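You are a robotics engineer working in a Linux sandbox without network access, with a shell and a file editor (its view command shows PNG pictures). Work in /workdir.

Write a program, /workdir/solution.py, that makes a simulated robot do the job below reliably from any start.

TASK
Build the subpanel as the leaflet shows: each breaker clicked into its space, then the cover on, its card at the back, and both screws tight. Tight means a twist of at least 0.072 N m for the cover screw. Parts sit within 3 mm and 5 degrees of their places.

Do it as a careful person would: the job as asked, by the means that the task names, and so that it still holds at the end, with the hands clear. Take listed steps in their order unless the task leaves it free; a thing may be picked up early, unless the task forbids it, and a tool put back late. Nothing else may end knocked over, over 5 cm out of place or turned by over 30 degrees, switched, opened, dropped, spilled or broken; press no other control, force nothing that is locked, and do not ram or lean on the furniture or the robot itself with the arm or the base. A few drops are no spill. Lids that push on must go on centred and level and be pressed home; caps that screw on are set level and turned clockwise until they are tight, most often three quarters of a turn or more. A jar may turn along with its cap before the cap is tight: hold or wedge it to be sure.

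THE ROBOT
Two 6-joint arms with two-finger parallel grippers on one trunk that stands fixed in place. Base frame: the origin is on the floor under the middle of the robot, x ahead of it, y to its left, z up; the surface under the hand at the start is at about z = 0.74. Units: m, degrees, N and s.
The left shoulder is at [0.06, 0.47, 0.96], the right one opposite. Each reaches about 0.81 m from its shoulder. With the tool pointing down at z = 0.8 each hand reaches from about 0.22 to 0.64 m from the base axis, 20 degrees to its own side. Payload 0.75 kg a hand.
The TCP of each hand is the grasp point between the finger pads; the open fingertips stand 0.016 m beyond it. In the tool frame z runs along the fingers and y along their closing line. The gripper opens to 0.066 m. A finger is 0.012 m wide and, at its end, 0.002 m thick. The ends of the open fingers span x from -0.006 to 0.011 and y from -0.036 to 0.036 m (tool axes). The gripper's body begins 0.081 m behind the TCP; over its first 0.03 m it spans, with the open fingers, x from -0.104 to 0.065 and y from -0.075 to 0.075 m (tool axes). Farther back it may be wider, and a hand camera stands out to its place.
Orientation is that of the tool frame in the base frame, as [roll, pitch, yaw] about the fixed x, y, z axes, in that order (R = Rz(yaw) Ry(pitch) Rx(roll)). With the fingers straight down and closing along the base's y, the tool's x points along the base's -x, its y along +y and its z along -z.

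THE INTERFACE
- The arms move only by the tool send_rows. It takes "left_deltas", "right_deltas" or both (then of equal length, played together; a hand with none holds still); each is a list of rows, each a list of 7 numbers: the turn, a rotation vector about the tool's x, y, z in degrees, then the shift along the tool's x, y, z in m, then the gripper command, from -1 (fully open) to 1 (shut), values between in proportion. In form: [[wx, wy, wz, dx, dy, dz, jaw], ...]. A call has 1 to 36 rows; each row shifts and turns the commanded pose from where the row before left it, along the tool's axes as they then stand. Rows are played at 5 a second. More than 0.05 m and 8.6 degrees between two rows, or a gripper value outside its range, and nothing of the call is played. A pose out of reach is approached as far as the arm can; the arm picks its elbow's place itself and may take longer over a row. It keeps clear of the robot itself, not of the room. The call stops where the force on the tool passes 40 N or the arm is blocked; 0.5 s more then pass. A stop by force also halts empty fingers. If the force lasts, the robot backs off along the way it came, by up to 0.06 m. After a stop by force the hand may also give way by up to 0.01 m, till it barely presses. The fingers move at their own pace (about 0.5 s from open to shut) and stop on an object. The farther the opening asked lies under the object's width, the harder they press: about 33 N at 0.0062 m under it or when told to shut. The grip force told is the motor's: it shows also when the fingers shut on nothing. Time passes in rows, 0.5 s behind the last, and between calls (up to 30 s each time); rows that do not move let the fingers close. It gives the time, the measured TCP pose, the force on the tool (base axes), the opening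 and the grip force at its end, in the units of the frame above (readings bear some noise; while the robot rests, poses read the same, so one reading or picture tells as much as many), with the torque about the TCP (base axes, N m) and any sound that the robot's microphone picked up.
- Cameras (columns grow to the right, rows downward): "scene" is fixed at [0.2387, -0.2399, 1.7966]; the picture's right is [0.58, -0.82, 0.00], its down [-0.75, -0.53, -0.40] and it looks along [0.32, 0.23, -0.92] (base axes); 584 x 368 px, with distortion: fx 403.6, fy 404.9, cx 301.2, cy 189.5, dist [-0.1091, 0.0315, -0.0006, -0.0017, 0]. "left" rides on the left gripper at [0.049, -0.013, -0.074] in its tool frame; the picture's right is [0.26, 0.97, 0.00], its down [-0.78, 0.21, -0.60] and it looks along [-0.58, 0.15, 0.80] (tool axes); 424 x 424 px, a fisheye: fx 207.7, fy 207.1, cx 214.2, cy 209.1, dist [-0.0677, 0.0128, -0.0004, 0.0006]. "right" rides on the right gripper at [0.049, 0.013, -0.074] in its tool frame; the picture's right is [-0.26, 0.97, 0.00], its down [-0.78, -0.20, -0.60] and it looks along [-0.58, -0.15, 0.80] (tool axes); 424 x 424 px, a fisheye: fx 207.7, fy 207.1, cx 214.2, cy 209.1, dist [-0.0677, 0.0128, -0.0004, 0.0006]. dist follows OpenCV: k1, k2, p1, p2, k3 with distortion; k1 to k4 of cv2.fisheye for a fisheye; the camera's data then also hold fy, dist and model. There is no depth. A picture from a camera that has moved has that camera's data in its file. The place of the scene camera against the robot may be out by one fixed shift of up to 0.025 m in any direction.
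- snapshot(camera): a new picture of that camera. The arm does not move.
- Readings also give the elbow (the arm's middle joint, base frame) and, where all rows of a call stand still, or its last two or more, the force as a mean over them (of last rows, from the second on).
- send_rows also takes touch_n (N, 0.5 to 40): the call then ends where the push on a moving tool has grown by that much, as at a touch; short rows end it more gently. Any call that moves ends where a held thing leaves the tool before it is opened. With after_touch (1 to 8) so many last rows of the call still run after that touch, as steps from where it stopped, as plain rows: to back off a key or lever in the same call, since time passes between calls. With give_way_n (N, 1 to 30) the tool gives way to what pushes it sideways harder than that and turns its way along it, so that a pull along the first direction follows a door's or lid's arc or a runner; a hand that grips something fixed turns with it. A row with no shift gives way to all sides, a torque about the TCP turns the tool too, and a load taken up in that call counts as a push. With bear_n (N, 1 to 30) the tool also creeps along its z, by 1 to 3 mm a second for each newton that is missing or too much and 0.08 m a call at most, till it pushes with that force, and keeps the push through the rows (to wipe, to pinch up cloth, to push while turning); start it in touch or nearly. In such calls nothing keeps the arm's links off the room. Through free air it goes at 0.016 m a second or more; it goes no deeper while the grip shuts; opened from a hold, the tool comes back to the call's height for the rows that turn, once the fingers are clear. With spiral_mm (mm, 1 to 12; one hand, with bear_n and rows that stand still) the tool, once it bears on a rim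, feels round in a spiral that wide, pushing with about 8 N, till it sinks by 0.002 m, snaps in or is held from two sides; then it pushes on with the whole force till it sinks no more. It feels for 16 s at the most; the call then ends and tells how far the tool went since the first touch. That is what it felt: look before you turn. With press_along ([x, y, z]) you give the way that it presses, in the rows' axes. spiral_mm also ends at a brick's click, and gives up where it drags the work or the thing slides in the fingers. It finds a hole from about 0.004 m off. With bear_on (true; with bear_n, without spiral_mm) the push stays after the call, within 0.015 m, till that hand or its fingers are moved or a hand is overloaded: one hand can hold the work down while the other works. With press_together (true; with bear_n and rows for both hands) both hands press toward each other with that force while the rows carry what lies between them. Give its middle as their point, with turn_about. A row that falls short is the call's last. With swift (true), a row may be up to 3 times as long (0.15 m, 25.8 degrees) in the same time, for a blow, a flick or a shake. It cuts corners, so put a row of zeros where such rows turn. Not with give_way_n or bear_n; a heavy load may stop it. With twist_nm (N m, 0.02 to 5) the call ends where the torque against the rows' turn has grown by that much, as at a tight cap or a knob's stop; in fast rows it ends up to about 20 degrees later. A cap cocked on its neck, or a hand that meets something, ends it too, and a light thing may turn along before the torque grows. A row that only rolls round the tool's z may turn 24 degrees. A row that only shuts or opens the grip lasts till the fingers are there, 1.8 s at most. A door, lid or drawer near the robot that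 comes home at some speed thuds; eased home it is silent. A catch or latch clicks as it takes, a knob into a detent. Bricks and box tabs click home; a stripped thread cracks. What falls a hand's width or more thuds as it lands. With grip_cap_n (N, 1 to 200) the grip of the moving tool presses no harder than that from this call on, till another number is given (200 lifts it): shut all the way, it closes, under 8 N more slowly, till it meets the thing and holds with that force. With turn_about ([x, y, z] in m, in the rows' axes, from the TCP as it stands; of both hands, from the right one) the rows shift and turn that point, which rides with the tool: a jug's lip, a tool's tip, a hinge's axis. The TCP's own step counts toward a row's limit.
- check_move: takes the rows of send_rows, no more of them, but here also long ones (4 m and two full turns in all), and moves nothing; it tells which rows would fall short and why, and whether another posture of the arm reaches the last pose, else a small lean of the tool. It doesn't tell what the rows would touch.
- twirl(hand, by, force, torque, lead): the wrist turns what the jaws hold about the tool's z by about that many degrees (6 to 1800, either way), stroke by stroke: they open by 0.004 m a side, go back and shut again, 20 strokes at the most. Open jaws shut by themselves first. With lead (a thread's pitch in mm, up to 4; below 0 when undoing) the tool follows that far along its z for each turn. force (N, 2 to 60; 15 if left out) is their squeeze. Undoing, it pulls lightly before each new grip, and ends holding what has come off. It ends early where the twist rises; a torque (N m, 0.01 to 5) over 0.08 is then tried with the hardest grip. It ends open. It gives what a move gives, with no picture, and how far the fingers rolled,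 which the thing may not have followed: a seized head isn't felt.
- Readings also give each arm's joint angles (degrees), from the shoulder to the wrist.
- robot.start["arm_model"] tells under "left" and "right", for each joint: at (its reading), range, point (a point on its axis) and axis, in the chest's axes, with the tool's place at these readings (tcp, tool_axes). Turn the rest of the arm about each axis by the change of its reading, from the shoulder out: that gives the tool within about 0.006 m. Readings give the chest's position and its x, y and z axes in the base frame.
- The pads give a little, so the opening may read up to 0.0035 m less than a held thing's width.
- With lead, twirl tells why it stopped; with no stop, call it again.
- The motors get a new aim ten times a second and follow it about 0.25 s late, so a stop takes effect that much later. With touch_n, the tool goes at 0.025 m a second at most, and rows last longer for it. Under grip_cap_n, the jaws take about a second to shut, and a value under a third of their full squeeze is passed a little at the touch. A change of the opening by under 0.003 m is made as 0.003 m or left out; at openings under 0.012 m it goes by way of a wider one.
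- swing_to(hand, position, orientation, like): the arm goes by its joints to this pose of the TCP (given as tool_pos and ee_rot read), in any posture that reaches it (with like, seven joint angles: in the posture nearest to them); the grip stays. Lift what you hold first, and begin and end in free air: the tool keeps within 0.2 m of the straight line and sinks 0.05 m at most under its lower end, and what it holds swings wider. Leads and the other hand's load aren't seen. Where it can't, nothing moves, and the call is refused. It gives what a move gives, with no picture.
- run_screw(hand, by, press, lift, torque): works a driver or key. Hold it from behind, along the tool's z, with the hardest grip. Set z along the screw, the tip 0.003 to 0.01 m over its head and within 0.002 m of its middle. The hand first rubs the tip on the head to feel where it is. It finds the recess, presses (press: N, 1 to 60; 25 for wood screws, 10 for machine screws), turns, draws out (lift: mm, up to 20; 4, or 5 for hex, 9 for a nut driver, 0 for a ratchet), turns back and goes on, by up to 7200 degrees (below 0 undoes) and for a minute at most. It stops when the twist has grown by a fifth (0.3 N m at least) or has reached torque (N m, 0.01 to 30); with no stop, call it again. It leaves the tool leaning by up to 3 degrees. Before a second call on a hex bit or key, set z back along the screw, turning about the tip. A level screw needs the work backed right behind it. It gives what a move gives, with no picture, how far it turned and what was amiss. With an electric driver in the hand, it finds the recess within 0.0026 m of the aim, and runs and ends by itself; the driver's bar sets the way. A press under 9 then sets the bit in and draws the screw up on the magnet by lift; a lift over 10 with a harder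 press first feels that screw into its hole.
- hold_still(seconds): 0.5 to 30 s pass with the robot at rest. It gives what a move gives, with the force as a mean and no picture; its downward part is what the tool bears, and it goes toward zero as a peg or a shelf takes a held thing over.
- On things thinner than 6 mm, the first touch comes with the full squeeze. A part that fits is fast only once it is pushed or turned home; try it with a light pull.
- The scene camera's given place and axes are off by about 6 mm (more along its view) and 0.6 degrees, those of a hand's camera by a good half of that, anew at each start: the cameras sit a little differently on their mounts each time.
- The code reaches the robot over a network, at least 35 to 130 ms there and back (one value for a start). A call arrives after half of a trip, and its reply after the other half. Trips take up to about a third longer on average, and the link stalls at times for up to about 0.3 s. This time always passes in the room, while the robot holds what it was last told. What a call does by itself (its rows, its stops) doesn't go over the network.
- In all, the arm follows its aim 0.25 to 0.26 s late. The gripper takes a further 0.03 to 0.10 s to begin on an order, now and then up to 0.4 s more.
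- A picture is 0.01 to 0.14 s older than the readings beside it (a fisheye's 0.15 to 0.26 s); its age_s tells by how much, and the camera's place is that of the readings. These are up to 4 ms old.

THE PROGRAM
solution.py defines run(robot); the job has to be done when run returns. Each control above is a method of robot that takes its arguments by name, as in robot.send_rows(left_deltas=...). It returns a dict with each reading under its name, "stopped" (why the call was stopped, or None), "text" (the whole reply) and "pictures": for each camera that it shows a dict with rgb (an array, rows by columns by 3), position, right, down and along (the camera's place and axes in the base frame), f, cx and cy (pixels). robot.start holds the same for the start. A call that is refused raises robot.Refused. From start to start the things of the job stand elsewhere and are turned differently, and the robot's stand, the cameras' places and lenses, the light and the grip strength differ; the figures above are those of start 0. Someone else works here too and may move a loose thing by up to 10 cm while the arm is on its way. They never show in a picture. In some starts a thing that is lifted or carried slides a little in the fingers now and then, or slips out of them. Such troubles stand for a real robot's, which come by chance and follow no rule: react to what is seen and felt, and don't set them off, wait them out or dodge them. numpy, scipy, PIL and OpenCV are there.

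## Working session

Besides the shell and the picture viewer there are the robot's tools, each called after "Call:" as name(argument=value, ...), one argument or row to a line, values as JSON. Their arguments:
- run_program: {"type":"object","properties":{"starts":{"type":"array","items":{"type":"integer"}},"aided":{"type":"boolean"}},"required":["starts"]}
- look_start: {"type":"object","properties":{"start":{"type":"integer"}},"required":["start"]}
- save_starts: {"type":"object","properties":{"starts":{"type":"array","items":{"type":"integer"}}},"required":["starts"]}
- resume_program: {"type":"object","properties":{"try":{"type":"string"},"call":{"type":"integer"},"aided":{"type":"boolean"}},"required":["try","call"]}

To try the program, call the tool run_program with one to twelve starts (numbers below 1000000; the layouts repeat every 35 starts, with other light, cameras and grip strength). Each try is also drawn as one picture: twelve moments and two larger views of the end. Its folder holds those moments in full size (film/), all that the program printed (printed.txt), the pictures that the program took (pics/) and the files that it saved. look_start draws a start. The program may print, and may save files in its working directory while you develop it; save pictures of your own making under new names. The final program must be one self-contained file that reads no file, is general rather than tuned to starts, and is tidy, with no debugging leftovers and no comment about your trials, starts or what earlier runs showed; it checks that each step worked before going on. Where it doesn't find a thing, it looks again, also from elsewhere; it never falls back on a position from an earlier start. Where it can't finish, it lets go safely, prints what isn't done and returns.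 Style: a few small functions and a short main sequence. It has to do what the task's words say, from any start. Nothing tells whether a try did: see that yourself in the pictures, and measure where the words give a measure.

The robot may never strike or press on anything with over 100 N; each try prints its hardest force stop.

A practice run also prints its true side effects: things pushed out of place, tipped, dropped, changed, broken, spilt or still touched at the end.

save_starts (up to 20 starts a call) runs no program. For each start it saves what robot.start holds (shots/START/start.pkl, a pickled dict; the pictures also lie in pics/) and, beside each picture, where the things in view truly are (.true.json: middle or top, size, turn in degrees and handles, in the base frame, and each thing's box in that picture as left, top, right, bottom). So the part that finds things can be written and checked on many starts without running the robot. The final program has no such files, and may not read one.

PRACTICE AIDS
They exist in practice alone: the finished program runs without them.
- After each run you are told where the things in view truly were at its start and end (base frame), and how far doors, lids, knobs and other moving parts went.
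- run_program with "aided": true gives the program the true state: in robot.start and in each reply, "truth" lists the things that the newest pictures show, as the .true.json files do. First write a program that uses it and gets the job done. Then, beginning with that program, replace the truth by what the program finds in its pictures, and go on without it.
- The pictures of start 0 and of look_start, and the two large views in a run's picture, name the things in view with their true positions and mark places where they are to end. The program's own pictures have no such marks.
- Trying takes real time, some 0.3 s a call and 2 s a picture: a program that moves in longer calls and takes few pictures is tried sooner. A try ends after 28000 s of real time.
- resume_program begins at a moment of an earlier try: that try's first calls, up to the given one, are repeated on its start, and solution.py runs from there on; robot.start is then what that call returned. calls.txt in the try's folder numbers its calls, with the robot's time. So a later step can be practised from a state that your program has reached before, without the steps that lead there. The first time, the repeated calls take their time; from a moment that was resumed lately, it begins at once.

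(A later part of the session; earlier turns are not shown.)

```bash
cd /workdir; cat src/j_breakers.py src/k_cover.py src/l_screws.py src/z_dev.py
```

```text
# ---------------------------------------------------------------- the breakers

ORDER = (("green", 1.5), ("red", 3), ("blue", 4), ("yellow", 5), ("red", 6), ("blue", 7), ("red", 8))
NUDGES = np.array([(0, 0), (0, 0.6), (0, -0.6), (0.8, 0.3), (-0.8, -0.3), (0, 0), (0, 1), (0, -1), (1, -0.5), (-1, 0.5)]) / 1000
SEATED = np.array([0.002, 0.002, 0.002, 2, 2, 2])


def build_in(shop, part, place):
    """Makes a part a piece of the box."""
    box = shop.one("box")
    pieces = [(paint, apply(place, np.divide(corners, 1000)) * 1000) for paint, corners in part.solid.parts]
    box.solid = Solid(box.solid.parts + pieces, 4)
    shop.use_up(part)
    next(other for other in shop.kit if other.name == "box").solid = box.solid


def sight_in(shop, arm, part, grip, guesses=()):
    """Corrects the box's pose and the grip on a part from one picture."""
    view = arm.look()
    grip = held_as(shop, arm, view, part, grip)
    confirm(shop, view, shop.one("box"), guesses=guesses)
    return grip


def press_home(arm, M):
    """Presses straight down toward a tool frame, harder while nothing gives way; tells whether it clicked."""
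    snaps, force = arm.snaps, 0
    while arm.snaps == snaps and force < 38:
        height = arm.tool[2, 3] - M[2, 3]
        pushed = arm.press([lifted(M, max(0, height - 0.002))], -force * Z)
        log(f"press {force}", arm.force, (gap(M, arm.tool) * [1000, 1000, 1000, 1, 1, 1]).round(1))
        if not pushed or force > 11 and height > 0.007 and arm.tool[2, 3] - M[2, 3] > 0.007:
            break
        force = force / 2 if arm.tool[2, 3] - M[2, 3] < height - 0.003 else force + 4
    arm.press([arm.tool], np.zeros(3))
    return arm.snaps > snaps


def click_in(shop, breaker, grip, seat):
    """Lowers the held breaker beside its neighbour and presses it home; tells whether it clicked."""
    arm, box = shop.right, shop.one("box")

    def hover(x, y, height, within):
        M = box.pose @ shift(x, y, height) @ seat @ grip.frame
        done = arm.line(M, 0.006) and arm.settle(M, within, 4) < 5
        note(shop, None, breaker, f"down {height}", arm.force, M @ inv(grip.frame), arm.tool @ inv(grip.frame))
        return done
    grip = sight_in(shop, arm, breaker, grip, guesses=ONE_SPACE_OFF)
    if not (hover(0, -0.004, 0.07, 1.5) and hover(0, -0.001, 0.018, 0.8)):
        return False
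    for x, y in NUDGES[:5]:
        grip = sight_in(shop, arm, breaker, grip)
        if not hover(x, y, 0.014, 0.4):
            break
        if press_home(arm, box.pose @ shift(x, y, 0) @ seat @ grip.frame):
            return True
        arm.line(lifted(box.pose @ seat @ grip.frame, 0.018), 0.003, free=False)
    return False


def insert_breaker(shop, colour, space):
    station_box(shop)
    arm, breaker, box = shop.right, stand_ready(shop, colour), shop.one("box")
    seat = shift(0, 0.0254 * (4.5 - space), 0.013)
    take(shop, arm, breaker, TOP_GRIP)
    travel(shop, arm, box.pose @ shift(0, -0.004, 0.09) @ seat @ TOP_GRIP.frame, [(breaker, TOP_GRIP)])
    for _ in range(2):
        if click_in(shop, breaker, TOP_GRIP, seat):
            let_go(arm, TOP_GRIP)
            breaker.pose = box.pose @ seat
            confirm(shop, arm.look(), breaker, SEATED)
            return build_in(shop, breaker, seat)
        arm.line(raised(arm.hand, arm.tool, 0.07), 0.006)
    raise Setback(f"the {colour} breaker does not click in")


# ---------------------------------------------------------------- the cover

LID = shift(0, 0, 0.0645)
HANGING = np.array([0.005, 0.005, 0.005, 3, 3, 3])
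STANDING = np.array([0.005, 0.005, 0.002, 0.5, 0.5, 3])


def light_enough(shop, cover):
    """Whether the cover lies so near the left shoulder that this can lift it."""
    return norm((cover.middle - SHOULDER["left"])[:2]) < 0.54 or cover.middle[2] > BENCH + 0.025


def lid_grip(shop, cover, others, margin=0.003):
    """A grip with which the left hand can both take the cover and set it on the box, or None."""
    arm, seat = shop.left, shop.one("box").pose @ LID
    for grip in leaning(TAB, X, (40, 30), 10.6, 20) if light_enough(shop, cover) else ():
        M = seat @ grip.frame
        if (M[1, 2] < 0 and reaches(arm, M, 5) and reaches(arm, lifted(M, 0.04), 5)
                and reaches(arm, cover.pose @ grip.frame, 1000 * margin) and can_grip(arm, cover, grip, others, margin)):
            return grip
    return None


def slide_cover(shop, cover):
    """Slides the cover by its tab toward the left shoulder; tells whether there was a way."""
    arm, others = shop.left, shop.others(cover)
    for spot, grip in itertools.product(((0.47, 0.28), (0.5, 0.36), (0.45, 0.22), (0.54, 0.3)), grips_for(cover)):
        goal = resting(cover, np.r_[spot, 0], 0)
        if (can_grip(arm, cover, grip, others) and can_grip(arm, goal, grip, others, 0.01)
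                and not in_the_way(others, cover, goal.pose, 0.01)):
            drag(shop, arm, cover, grip, goal.pose)
            return True
    return False


def fetch_cover(shop):
    """Brings the cover to where it can be lifted onto the box; gives it with the grip for that."""
    for _ in range(6):
        cover = shop.one("cover")
        grip = lid_grip(shop, cover, shop.others(cover))
        if grip:
            return cover, grip
        if light_enough(shop, cover):
            moved = move(shop, cover, [Z], lid_grip, home={"left": (0.44, 0.3), "right": (0.5, 0)})
        else:
            moved = slide_cover(shop, cover)
        if not (moved or make_room(shop, cover) or draw_near(shop, cover)):
            break
    raise Setback("the cover cannot be taken")


def watch_box(shop):
    """Leaves the right hand where its camera sees the box, clear of the cover and the left hand to come."""
    arm, box = shop.right, shop.one("box")
    seat = box.pose @ LID
    coming = [Thing("cover", COVER, lifted(seat, height) @ shift(0, -0.02, 0)) for height in (0, 0.04, 0.08)]
    M = next((M for M in vantages(arm, apply(seat, (0, -0.06, 0)), 0.21, shop.things + coming)
              if apply(inv(seat), hand_at(M, OPEN).middle)[1] < -0.2), None)
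    if M is None:
        raise Setback("the box cannot be watched")
    arm.grip(OPEN)
    travel(shop, arm, M)
    arm.rest()
    arm.parked = True
    confirm(shop, arm.look(), box, STANDING, ONE_SPACE_OFF)


def watched(shop, cover, grip):
    """The grip on the cover as both cameras show it."""
    arm = shop.left
    held_as(shop, arm, arm.look(), cover, grip)
    view, before = shop.right.look(), cover.pose
    match = refine(cover, [view], shop.things + [hand_at(arm.tool, arm.opening)], HANGING, reach=(16, 6, 3))
    note(shop, view, cover, "watched", match, before)
    log("  off", gap(shop.one("box").pose @ LID, cover.pose) * [1000, 1000, 1000, 1, 1, 1])
    if match < 0.3:
        raise Setback("the cover is not seen over the box")
    return grip._replace(frame=inv(cover.pose) @ arm.tool)


def off_seat(shop, cover):
    """How far the cover's worst corner is from its place on the box."""
    return abs(apply(inv(shop.one("box").pose @ LID) @ cover.pose, COVER.corners) - COVER.corners).max()


def lower_cover(shop, cover, grip):
    """Taps the held cover on the box till it drops over the rim and the breakers; tells whether it did."""
    arm, seat = shop.left, shop.one("box").pose @ LID
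    for height in (0.035, 0.016):
        seen = watched(shop, cover, grip)
        advance(arm, lifted(seat @ seen.frame, height))
    for x, y in np.vstack([NUDGES[:1], NUDGES]):
        M = seat @ shift(x, y, 0) @ watched(shop, cover, grip).frame
        arm.settle(lifted(M, 0.012), 0.4, 5)
        log("hover", gap(M, arm.tool) * [1000, 1000, 1000, 1, 1, 1], arm.force)
        for height in (0.006, 0.001, -0.003):
            arm.line(lifted(M, height), 0.002, free=False)
            log("  tap", height, gap(M, arm.tool) * [1000, 1000, 1000, 1, 1, 1], arm.force)
            if arm.tool[2, 3] - M[2, 3] > height + 0.0035:
                break
        seen = watched(shop, cover, grip)
        if off_seat(shop, cover) < 0.003:
            return True
        arm.line(lifted(seat @ seen.frame, 0.015), 0.003, free=False)
    return False


def seated(shop, cover):
    """Whether a close look shows the cover down on the box at all four corners."""
    box = shop.one("box")
    if off_seat(shop, cover) > 0.012:
        return False
    views = look_round(shop, apply(box.pose, (0, 0, 0.07)), 0.2, 3)
    box.pose = levelled(box.pose, BENCH)
    for thing, loose in ((cover, HANGING), (box, STANDING), (cover, HANGING)):
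        match = refine(thing, views, shop.things, loose)
    for view in views:
        note(shop, view, cover, "seated", match, box.pose @ LID)
    return match > 0.3 and off_seat(shop, cover) < 0.003


def put_cover_on(shop):
    for _ in range(4):
        if seated(shop, shop.one("cover")):
            return build_in(shop, shop.one("cover"), LID)
        station_box(shop)
        cover, grip = fetch_cover(shop)
        watch_box(shop)
        take(shop, shop.left, cover, grip)
        travel(shop, shop.left, lifted(shop.one("box").pose @ LID @ grip.frame, 0.055), [(cover, grip)])
        if not lower_cover(shop, cover, grip):
            break
        let_go(shop.left, grip)
    raise Setback("the cover does not go down on the box")


# ---------------------------------------------------------------- the screws

TAPS = np.array([(0, 0), (0.8, 0), (-0.8, 0), (0, 0.9), (0, -0.9), (1.6, 0), (-1.6, 0), (1, 1.5), (-1, -1.5), (-1, 1.5), (1, -1.5)]) / 1000


def hole(side):
    """Where in the box a screw's hole meets the cover's face."""
    return LID @ shift(0, side * BOSS / 1000, SHEET / 1000)


def over_hole(shop, grip, side):
    """A screw's frame in the box, tip on the cover's face, that gives the right hand the most room with this grip."""
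    arm, box, options = shop.right, shop.one("box"), []
    for yaw in range(0, 360, 5):
        M = box.pose @ hole(side) @ frame(rot(Z, yaw)) @ grip.frame
        if reaches(arm, lifted(M, 0.02), 5) and reaches(arm, lifted(M, -0.01), 5):
            room = hand_at(lifted(M, -0.009), 0.014).room(shop.named("box", "stand", "leaflet"), 0.002)
            options.append((-room, strain(arm, M), yaw))
    if not options or min(options)[0] > 0.002:
        raise Setback("the hand does not reach the screw hole")
    log("facing", min(options), arm.joints_for(box.pose @ hole(side) @ frame(rot(Z, min(options)[2])) @ grip.frame))
    return hole(side) @ frame(rot(Z, min(options)[2]))


def screw_grip(shop, screw, others, margin=0.003):
    """A grip from which the right hand's camera looks along the screw, or None."""
    grips = [grip for grip in (grips_for(screw) if upright(screw) else screw_grips(43))[1::2]
             if reaches(shop.right, screw.pose @ grip.frame, 1000 * margin) and can_grip(shop.right, screw, grip, others, margin)]
    return min(grips, key=lambda grip: strain(shop.right, screw.pose @ grip.frame), default=None)


def fetch_screw(shop):
    """A screw that lies fit to be taken, with the grip for it."""
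    for _ in range(6):
        screws = shop.named("screw")
        for screw in screws:
            grip = screw_grip(shop, screw, shop.others(screw))
            if grip:
                return screw, grip
        if not (any(move(shop, screw, [None], screw_grip, home={"left": (0.5, 0), "right": (0.46, -0.42)}) for screw in screws)
                or any(make_room(shop, screw) for screw in screws) or any(draw_near(shop, screw) for screw in screws)):
            break
    raise Setback("no screw can be taken")


def tap_in(arm, M):
    """Lowers a held screw on its hole and sweeps its tip about while it sinks; tells whether it went in."""
    def depth():
        return M[2, 3] - arm.tool[2, 3]
    arm.line(lifted(M, 0.002), 0.002, free=False)
    arm.settle(lifted(M, 0.002), 0.5, 3)
    log("hover", gap(M, arm.tool) * [1000, 1000, 1000, 1, 1, 1], arm.force)
    for aim in (0.002, 0.004, 0.006, 0.008):
        arm.line(lifted(M, -aim), 0.001, free=False)
        if depth() < aim - 0.001:
            arm.send([arm.command + [0, 0, 0, 0, 0, 4 * np.sin(np.radians(angle))] for angle in range(30, 361, 30)])
        log("  tap", aim, gap(M, arm.tool) * [1000, 1000, 1000, 1, 1, 1], arm.force)
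        if depth() < aim - 0.0025:
            break
    return depth() > 0.0055


def enter_screw(shop, side):
    arm, box, (screw, grip) = shop.right, shop.one("box"), fetch_screw(shop)
    grip = take(shop, arm, screw, grip)
    place = over_hole(shop, grip, side) @ grip.frame
    travel(shop, arm, lifted(box.pose @ place, 0.02), [(screw, grip)])
    for height in (0.008, 0.004):
        sight_in(shop, arm, screw, grip)
        advance(arm, lifted(box.pose @ place, height), 0.004)
    onward = unit((box.pose @ place)[:3, 2] * [1, 1, 0])
    for along, across in TAPS:
        M = shift(*along * onward + across * np.cross(Z, onward)) @ box.pose @ place
        if tap_in(arm, M):
            let_go(arm, grip._replace(opening=0.014))
            note(shop, arm.look(), screw.at(box.pose @ hole(side) @ shift(0, 0, -0.011)), "entered")
            shop.use_up(screw)
            return shop.entered.add(side)
        arm.line(lifted(arm.tool, M[2, 3] + 0.004 - arm.tool[2, 3]), 0.002, free=False)
        sight_in(shop, arm, screw, grip)
    raise Setback("the screw does not find its hole")


# ---- development only
def note(*a): pass
def log(*a): pass
def checkpoint(*a): pass
def keep(*a): pass
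```

```bash
cd /workdir; cat src/m_driver.py
```

```text
# ---------------------------------------------------------------- the screwdriver

POINT = -0.102 * Z
PADS = shift(0.005, 0, 0.004)
DRIVING_Y = -0.185
STROKE = 270
TIGHT = 0.22


def push_box(shop):
    """Pushes the closed box along by its left wall, till the right hand reaches both screws with the driver."""
    arm = shop.left
    for _ in range(4):
        box = shop.one("box")
        way = shift(0, DRIVING_Y - box.pose[1, 3], 0)
        if way[1, 3] > -0.025:
            return
        grip = min(pinches((0, 138.5, 35), rot(X, -50) @ -Z, X, 0, 66), key=lambda grip: strain(arm, box.pose @ grip.frame))
        clear_away(shop, [zone([box, box.at(box.pose @ way @ way), hand_at(backed(box.pose @ grip.frame, 0.035), OPEN)])])
        arm.grip(OPEN)
        travel(shop, arm, backed(box.pose @ grip.frame, 0.035))
        arm.line(box.pose @ way @ grip.frame, 0.006, free=False)
        log("pushed", gap(box.pose @ way @ grip.frame, arm.tool) * [1000, 1000, 1000, 1, 1, 1], arm.force)
        box.pose = box.pose @ shift(0, apply(inv(box.pose @ grip.frame), arm.tool[:3, 3]) @ grip.frame[1, :3], 0)
        arm.line(backed(arm.tool, 0.04), free=False)
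        travel(shop, shop.right, next(vantages(shop.right, apply(box.pose, (0, 0, 0.07)), 0.22, shop.things)))
        confirm(shop, shop.right.look(), box, SEEN_BEFORE * 2, AROUND)
    raise Setback("the box cannot be pushed along")


def driver_grip(shop, driver, others, margin=0.003):
    """A grip on the handle in which the right hand leans toward the driver's point, or None."""
    grips = [grip for tilt in (45, 35, 25) for toward in [rot(Y, -tilt) @ -X] for grip in sorted(
        pinches(55 * Z + 9 * toward, toward, Y, 30.5, 14), key=lambda grip: strain(shop.right, driver.pose @ grip.frame))]
    return next((grip for grip in grips if reaches(shop.right, driver.pose @ grip.frame, 1000 * margin)
                 and can_grip(shop.right, driver, grip, others, margin)), None)


def fetch_driver(shop):
    for _ in range(4):
        driver = shop.one("driver")
        grip = driver_grip(shop, driver, shop.others(driver))
        if grip:
            return driver, grip
        if not move(shop, driver, [None], driver_grip, home={"left": (0.5, 0), "right": (0.45, -0.5)}):
            break
    raise Setback("the screwdriver cannot be taken")


def swivelled(grip, degrees):
    """The grip once the thing has turned about the fingers' closing line."""
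    return grip._replace(frame=grip.frame @ PADS @ frame(rot(Y, -degrees)) @ inv(PADS))


def point_at(place, R, grip):
    """The tool frame, turned by R, that has the held driver's point at a place."""
    return frame(R, place - R @ apply(inv(grip.frame), POINT))


def straighten(shop, driver, grip):
    """Swivels the held driver against the box's end wall till its point is on the hand's axis; gives the new grip."""
    arm, box, (x, _, z) = shop.right, shop.one("box"), apply(inv(grip.frame), POINT)
    R, wall = box.pose[:3, :3] @ rot(Z, -90 * np.sign(x)) @ DOWN, apply(box.pose, (0, -0.141, 0.045))
    grips = [swivelled(grip, angle) for angle in np.linspace(0, -heading((z, x)), int(abs(x) / 0.005) + 2)]
    travel(shop, arm, point_at(wall - 0.025 * box.pose[:3, 1], R, grip), [(driver, grip)])
    check_hold(arm, driver, grip)
    path = between(arm.tool, point_at(wall, R, grip), 0.005) + [point_at(wall, R, grip) for grip in grips]
    arm.follow([arm.joints_for(M) for M in path], free=False)
    arm.line(shift(*-0.04 * box.pose[:3, 1]) @ arm.tool, free=False)
    return grips[-1]


def black_point(view, guess):
    """Where, level with a guess, the driver's black point shows against the bench."""
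    places = guess + grid(-0.025, 0.025, -0.025, 0.025, 0.0004, 0).reshape(-1, 3)
    side, light = unit(np.cross(Z, guess - view.camera[:3, 3])), view.tones[..., 0].copy()

    def shade(across, heights):
        offsets = [(a * side + z * Z) / 1000 for a, z in itertools.product(across, heights)]
        return sample(light, view.pixels(places[:, None] + offsets)).mean(1)
    contrast = np.min([shade([0], (-5, -7)), shade([5], (0, 4)), shade([-5], (0, 4))], axis=0) - shade((-1, 0, 1), (1, 3, 5))
    near = norm(places - places[contrast.argmax()], axis=1) < 0.005
    return np.average(places[near], axis=0, weights=np.maximum(contrast[near] - 0.7 * contrast.max(), 1e-9))


def find_point(shop, driver, grip):
    """The grip on the driver, from the circle that the left camera sees its point run as the wrist rolls."""
    arm, length = shop.right, apply(inv(grip.frame), POINT)[2]
    for x, y in ((0.16, 0.03), (0.17, -0.01), (0.15, 0.06)):
        spot = apply(shop.one("box").pose, (x, y, 0.035))
        shown = [pointing("right", spot + length * Z, roll=roll) for roll in (135, 45, -45, -135)]
        travel(shop, arm, shown[0], [(driver, grip)])
        around = shop.things + [hand_at(M, arm.opening) for M in shown]
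        driver.pose, arm.parked = arm.tool @ inv(grip.frame), True
        travel(shop, shop.left, next(vantages(shop.left, spot + 0.02 * Z, 0.15, around)))
        shop.left.rest()
        turns, offsets = [], []
        for M in shown:
            arm.line(M, 0.027)
            arm.rest()
            check_hold(arm, driver, grip)
            axis, view = apply(arm.tool, length * Z), shop.left.look()
            turns += list(np.c_[arm.tool[:2, :2], np.eye(2)])
            offsets += list((black_point(view, axis) - axis)[:2])
            driver.pose = arm.tool @ inv(grip.frame)
            note(shop, view, driver, "side")
        circle = np.linalg.lstsq(turns, offsets, rcond=None)[0]
        log("circle", circle * 1000, (turns @ circle - offsets) * 1000)
        if abs(turns @ circle - offsets).max() < 0.002 and norm(circle[2:]) < 0.012:
            point = np.r_[circle[:2], length]
            R = Rotation.align_vectors([PADS[:3, 3] - point], [Z])[0].as_matrix()
            return grip._replace(frame=shift(*POINT) @ inv(frame(R, point)))
    raise Setback("the screwdriver's point is not seen")


class Driving:
    """The held driver upright over a screw's hole; heights are its point's over the cover."""

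    def __init__(self, shop, driver, grip, side):
        self.arm, self.driver, self.grip = shop.right, driver, grip
        self.point, self.place = inv(grip.frame) @ shift(*POINT), shop.one("box").pose @ hole(side)
        self.first = min(range(0, 360, 3), key=lambda yaw: abs(self.arm.joints_for(self.over(yaw, 0.02))[5] + STROKE / 2))
        travel(shop, self.arm, self.over(self.first, 0.035), [(driver, grip)])
        driver.pose = self.arm.tool @ inv(grip.frame)
        confirm(shop, self.arm.look(), shop.one("box"))
        self.place = shop.one("box").pose @ hole(side)
        self.place = lifted(self.place, self.feel_cover())

    def over(self, yaw, height, offset=(0, 0)):
        return self.place @ frame(rot(Z, yaw), (*offset, height)) @ inv(self.point)

    @property
    def height(self):
        return (self.arm.tool @ self.point)[2, 3] - self.place[2, 3]

    def feel_cover(self):
        """The height at which the point meets the cover beside the screw."""
        self.arm.line(self.over(self.first, 0.025, (0.02, 0)), 0.004)
        for aim in np.arange(0.009, -0.02, -0.003):
            self.arm.line(self.over(self.first, aim, (0.02, 0)), 0.002, free=False)
            log("  feel", aim, self.height, self.arm.force)
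            if self.height > aim + 0.0045:
                break
        face = self.height
        self.arm.line(self.over(self.first, face + 0.018, (0.02, 0)), 0.003, free=False)
        return face

    def turn(self, yaw, by, offset):
        """Turns the driver clockwise while it bears on the screw."""
        steps = np.linspace(yaw, yaw - by, int(abs(by) / 7.6) + 2)[1:]
        self.arm.press([self.over(step, self.height - 0.001, offset) for step in steps], -5 * Z)
        check_hold(self.arm, self.driver, self.grip)
        return yaw - by

    def stroke(self, offset, expected):
        """Sets the point in, turns and draws it out; gives the height at which it ended and whether the screw got tight."""
        arm, yaw, hover = self.arm, self.first, self.over(self.first, expected + 0.007, offset)
        arm.line(hover, 0.004)
        arm.settle(hover, 0.6, 4, self.point)
        a, T = gap(hover @ self.point, arm.tool @ self.point)[:3] * 1000, []
        arm.line(self.over(yaw, expected - 0.005, offset), 0.002, free=False)
        twists = [0.0, 0.0]
        while yaw > self.first - STROKE - 25 * (twists[-1] > 0.08) and min(twists[-2:]) < TIGHT:
            yaw = self.turn(yaw, 30 if twists[-1] < 0.08 else 5, offset)
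            twists.append(arm.twist)
            T.append(f"{self.first - yaw}:{arm.twist:.2f}/{self.height * 1000:.1f}")
        height = self.height
        for _ in range(4):
            yaw = self.turn(yaw, -2.5, offset) if arm.twist > 0.09 else yaw
        log("stroke", np.multiply(offset, 1000), a.round(1), *T, "unwound", yaw - self.first, round(arm.twist, 2))
        arm.line(self.over(yaw, 0.016, offset), 0.003, free=False)
        arm.follow([arm.joints_for(self.over(step, 0.016, offset)) for step in np.linspace(yaw, self.first, 36)])
        return height, min(twists[-2:]) > TIGHT


def drive_screw(shop, driver, grip, side):
    """Runs a screw down stroke by stroke, aiming a little aside whenever the point has not sunk with it."""
    work, expected, misses = Driving(shop, driver, grip, side), 0.0066, 0
    for _ in range(22):
        height, tight = work.stroke(1.5 * TAPS[misses], expected)
        if tight:
            return True
        if max(0.0004, expected - 0.0045) < height < expected:
            expected = min(expected, height + 0.0009) - 0.0003
        else:
            misses += 1
        if misses == 6:
            break
    return False


def lay_down(shop, driver, grip, taken):
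    """Sets the driver's point on the bench and swivels it down to the grip in which it was taken."""
    arm, (_, first_grip, origin) = shop.right, taken
    M, side = origin.pose @ first_grip.frame, np.sign(apply(inv(first_grip.frame), POINT)[0])
    spot = apply(origin.pose, POINT) * [1, 1, 0] + BENCH * Z
    path = [point_at(spot, M[:3, :3], swivelled(grip, side * angle)) for angle in range(-6, 90, 2)]
    path = [F for F in path if F[2, 3] > M[2, 3] + 0.001]
    travel(shop, arm, lifted(path[0], 0.02), [(driver, grip)])
    check_hold(arm, driver, grip)
    arm.follow([arm.joints_for(F) for F in between(arm.tool, path[0], 0.005) + path], free=False)
    log("laid", gap(path[-1], arm.tool) * [1000, 1000, 1000, 1, 1, 1], arm.force)
    let_go(arm, first_grip)
    driver.pose = origin.pose
    confirm(shop, arm.look(), driver, 2 * SEEN_BEFORE, AROUND)


def tighten_screws(shop):
    if len(shop.tight) == 2:
        return
    push_box(shop)
    driver, grip = fetch_driver(shop)
    take(shop, shop.right, driver, grip)
    try:
        grip = straighten(shop, driver, grip)
        for side in (1, -1) * 3:
            if side not in shop.tight:
                grip = find_point(shop, driver, grip)
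                if abs(apply(inv(grip.frame), POINT)[0]) > 0.012:
                    grip = straighten(shop, driver, grip)
                elif drive_screw(shop, driver, grip, side):
                    shop.tight.add(side)
    finally:
        check_hold(shop.right, driver, grip)
        lay_down(shop, driver, grip, shop.right.holding)
    if len(shop.tight) < 2:
        raise Setback("a screw does not get tight")
```

```bash
cd /workdir; cat lr.sh; ls runs | tail -12; grep -h -E "circle|feel|!!|stroke" runs/041_start9/log.txt | cut -c1-260 | head -60; echo; grep -h -E "circle|feel|!!" runs/039*/log.txt runs/040*/log.txt | cut -c1-200 | head -30
```

```text
#!/bin/bash
# lr.sh RUN from to : log lines by call number
sed -E 's/ truth [a-z ]+/ T/; s/ +/ /g; s/\[ /[/g; s/surveyed.*/surveyed/; s/; the commanded pose.*//; s/ [0-9]+s\]/]/' runs/$1/log.txt | awk -v a=$2 -v b=$3 '{n=substr($1,2)+0} n>=a&&n<=b' | cut -c1-170
035_start14
035_start19
035_start2
035_start21
035_start5
035_start9
036_start10
037_start10
038_start10
039_start10
040_start10
041_start9
[37 2284s] circle [8.3672 0.3601 0.0258 2.0895] [ 0.3224 -0.042  -0.1293 -0.1134 -0.0252 -0.0796 -0.168   0.2349]
[38 2287s]    !! send_rows stopped in row 13 (left hand): the arm was blocked; the commanded pose is now the measured one
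[42 2297s]   feel 0.009 0.014418787148586576 [-0.6  0.1  1.9]
[58 2325s] stroke [0. 0.] [2.1 0.3 0.9] 30:-0.01/-1.3 60:-0.01/-5.9 90:0.02/-6.7 120:0.03/-6.5 150:0.03/-6.7 180:-0.01/-6.5 210:0.01/-6.8 240:0.03/-8.7 270:-0.02/-8.7 unwound -270 -0.02
[76 2362s] stroke [1.2 0. ] [ 0.8  1.2 -0.9] 30:0.02/-2.0 60:0.04/-8.2 90:0.06/-11.6 120:0.02/-11.7 150:0.05/-11.5 180:0.01/-11.7 210:0.01/-11.8 240:0.01/-11.8 270:0.03/-12.7 unwound -270 0.03
[93 2397s] stroke [-1.2  0. ] [ 0.2 -0.2  1.2] 30:0.01/-5.5 60:0.01/-10.2 90:-0.01/-9.9 120:0.03/-10.0 150:0.01/-9.8 180:0.02/-9.7 210:-0.01/-9.8 240:-0.04/-9.9 270:0.03/-10.2 unwound -270 0.03
[111 2434s] stroke [0.   1.35] [0.4 0.6 1.1] 30:0.02/-5.0 60:0.02/-11.2 90:0.04/-13.5 120:-0.02/-13.6 150:0.01/-13.7 180:0.00/-13.7 210:-0.02/-13.8 240:-0.02/-13.7 270:-0.01/-13.8 unwound -270 -0.01
[129 2470s] stroke [ 0.   -1.35] [0.3 0.3 1.1] 30:-0.00/-8.2 60:0.03/-15.9 90:0.02/-19.8 120:-0.02/-19.8 150:0.02/-19.9 180:-0.01/-20.0 210:-0.04/-20.1 240:-0.02/-22.3 270:-0.00/-22.4 unwound -270 -0.0
[147 2507s] stroke [2.4 0. ] [ 1.   0.4 -0.9] 30:0.02/-4.9 60:0.02/-12.0 90:-0.00/-19.6 120:0.02/-24.1 150:0.03/-24.3 180:0.01/-24.2 210:-0.02/-24.1 240:-0.00/-24.1 270:0.04/-24.2 unwound -270 0.04
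[170 2566s] circle [  7.6599   3.0371  -0.8684 -12.9727] [ 0.1839 -0.7043 -0.2443  0.1361 -0.3265 -0.0747  0.3869  0.643 ]
[187 2608s] circle [  7.7749   3.0961   6.0935 -12.4676] [ 0.324  -0.0137 -0.0745 -0.2802 -0.2202  0.0299 -0.0294  0.264 ]
[204 2649s] circle [ 7.4613  1.0047  0.0621 -8.3907] [ 0.26   -0.3669 -0.1729  0.1565 -0.0379 -0.2444 -0.0492  0.4548]
[209 2666s]   feel 0.009 0.008338588075009534 [0.5 0.2 1.8]
[210 2668s]   feel 0.005999999999999999 0.007851981734437574 [4.6 3.6 1.3]
[211 2669s]   feel 0.002999999999999999 0.0026305717368466652 [1.3 1.3 1.3]
[212 2671s]   feel -1.734723475976807e-18 0.0003560896212776443 [0.6 0.  1.2]
[213 2672s]   feel -0.003000000000000001 -0.003268456045813717 [0.2 0.4 1.6]
[214 2673s]   feel -0.006 -0.004120217517344926 [5.3 3.8 0.1]
[215 2675s]   feel -0.009000000000000003 -0.008825510375683132 [0.9 0.  1.9]
[216 2676s]   feel -0.012000000000000002 -0.013044728030148334 [0.8 0.7 1.7]
[217 2678s]   feel -0.015000000000000001 -0.013419800703159734 [3.7 3.4 0.7]
[218 2679s]   feel -0.018000000000000002 -0.013582215946368659 [-0.7  0.3 16.4]
[234 2707s] stroke [0. 0.] [-0.4  1.   0.2] 30:0.01/8.4 60:0.05/8.4 90:-0.01/8.2 120:0.04/8.1 150:0.05/8.2 180:0.00/8.1 210:0.01/7.9 240:0.00/8.1 270:0.02/8.2 unwound -270 0.02
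[252 2742s] stroke [1.2 0. ] [ 0.1  1.9 -1.7] 30:0.04/7.4 60:0.01/7.3 90:-0.02/7.3 120:-0.01/7.1 150:-0.01/7.2 180:0.06/6.8 210:0.02/7.1 240:0.03/6.9 270:-0.00/6.7 unwound -270 -0.0
[269 2775s] stroke [-1.2  0. ] [ 0.4  0.4 -0.6] 30:0.03/6.3 60:0.04/6.4 90:0.04/6.3 120:0.06/6.1 150:0.05/6.1 180:0.02/5.9 210:0.03/5.9 240:0.03/5.9 270:0.05/5.5 unwound -270 0.05
[286 2809s] stroke [-1.2  0. ] [-0.2  0.1 -0.2] 30:0.00/4.8 60:0.02/4.5 90:-0.00/4.6 120:-0.02/4.5 150:0.00/4.7 180:0.01/4.4 210:0.04/4.0 240:0.03/4.0 270:0.04/1.9 unwound -270 0.04
[303 2844s] stroke [-1.2  0. ] [-0.5  0.  -0.1] 30:0.01/2.9 60:0.03/2.9 90:0.00/2.8 120:-0.04/2.7 150:0.06/2.4 180:0.02/2.3 210:0.02/2.0 240:0.06/1.8 270:0.00/1.4 unwound -270 0.0
[320 2878s] stroke [-1.2  0. ] [-0.3  0.4 -0.8] 30:0.01/-10.5 60:0.03/-10.6 90:0.04/-10.8 120:-0.03/-10.9 150:-0.02/-11.0 180:0.01/-11.1 210:0.02/-11.3 240:0.00/-11.5 270:0.02/-11.6 unwound -270 0.02
[339 2916s] stroke [0.   1.35] [-0.2  0.1 -1.9] 30:0.09/-9.3 35:-0.00/-10.8 65:0.06/-11.8 95:0.06/-11.8 125:0.02/-11.8 155:0.02/-12.0 185:0.04/-12.1 215:0.03/-12.4 245:0.05/-12.4 275:-0.01/-12.7 unwound -275 -0.01
    height, tight = work.stroke(1.5 * TAPS[misses], expected)
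  File "/workdir/S.py", line 1976, in stroke

[12 1716s]    !! send_rows stopped in row 4 (right hand): the torque grew by the amount asked; the commanded pose is now the measured one
[139 1995s]    !! send_rows stopped in row 4 (right hand): the held thing left the tool; the commanded pose is now the measured one
```

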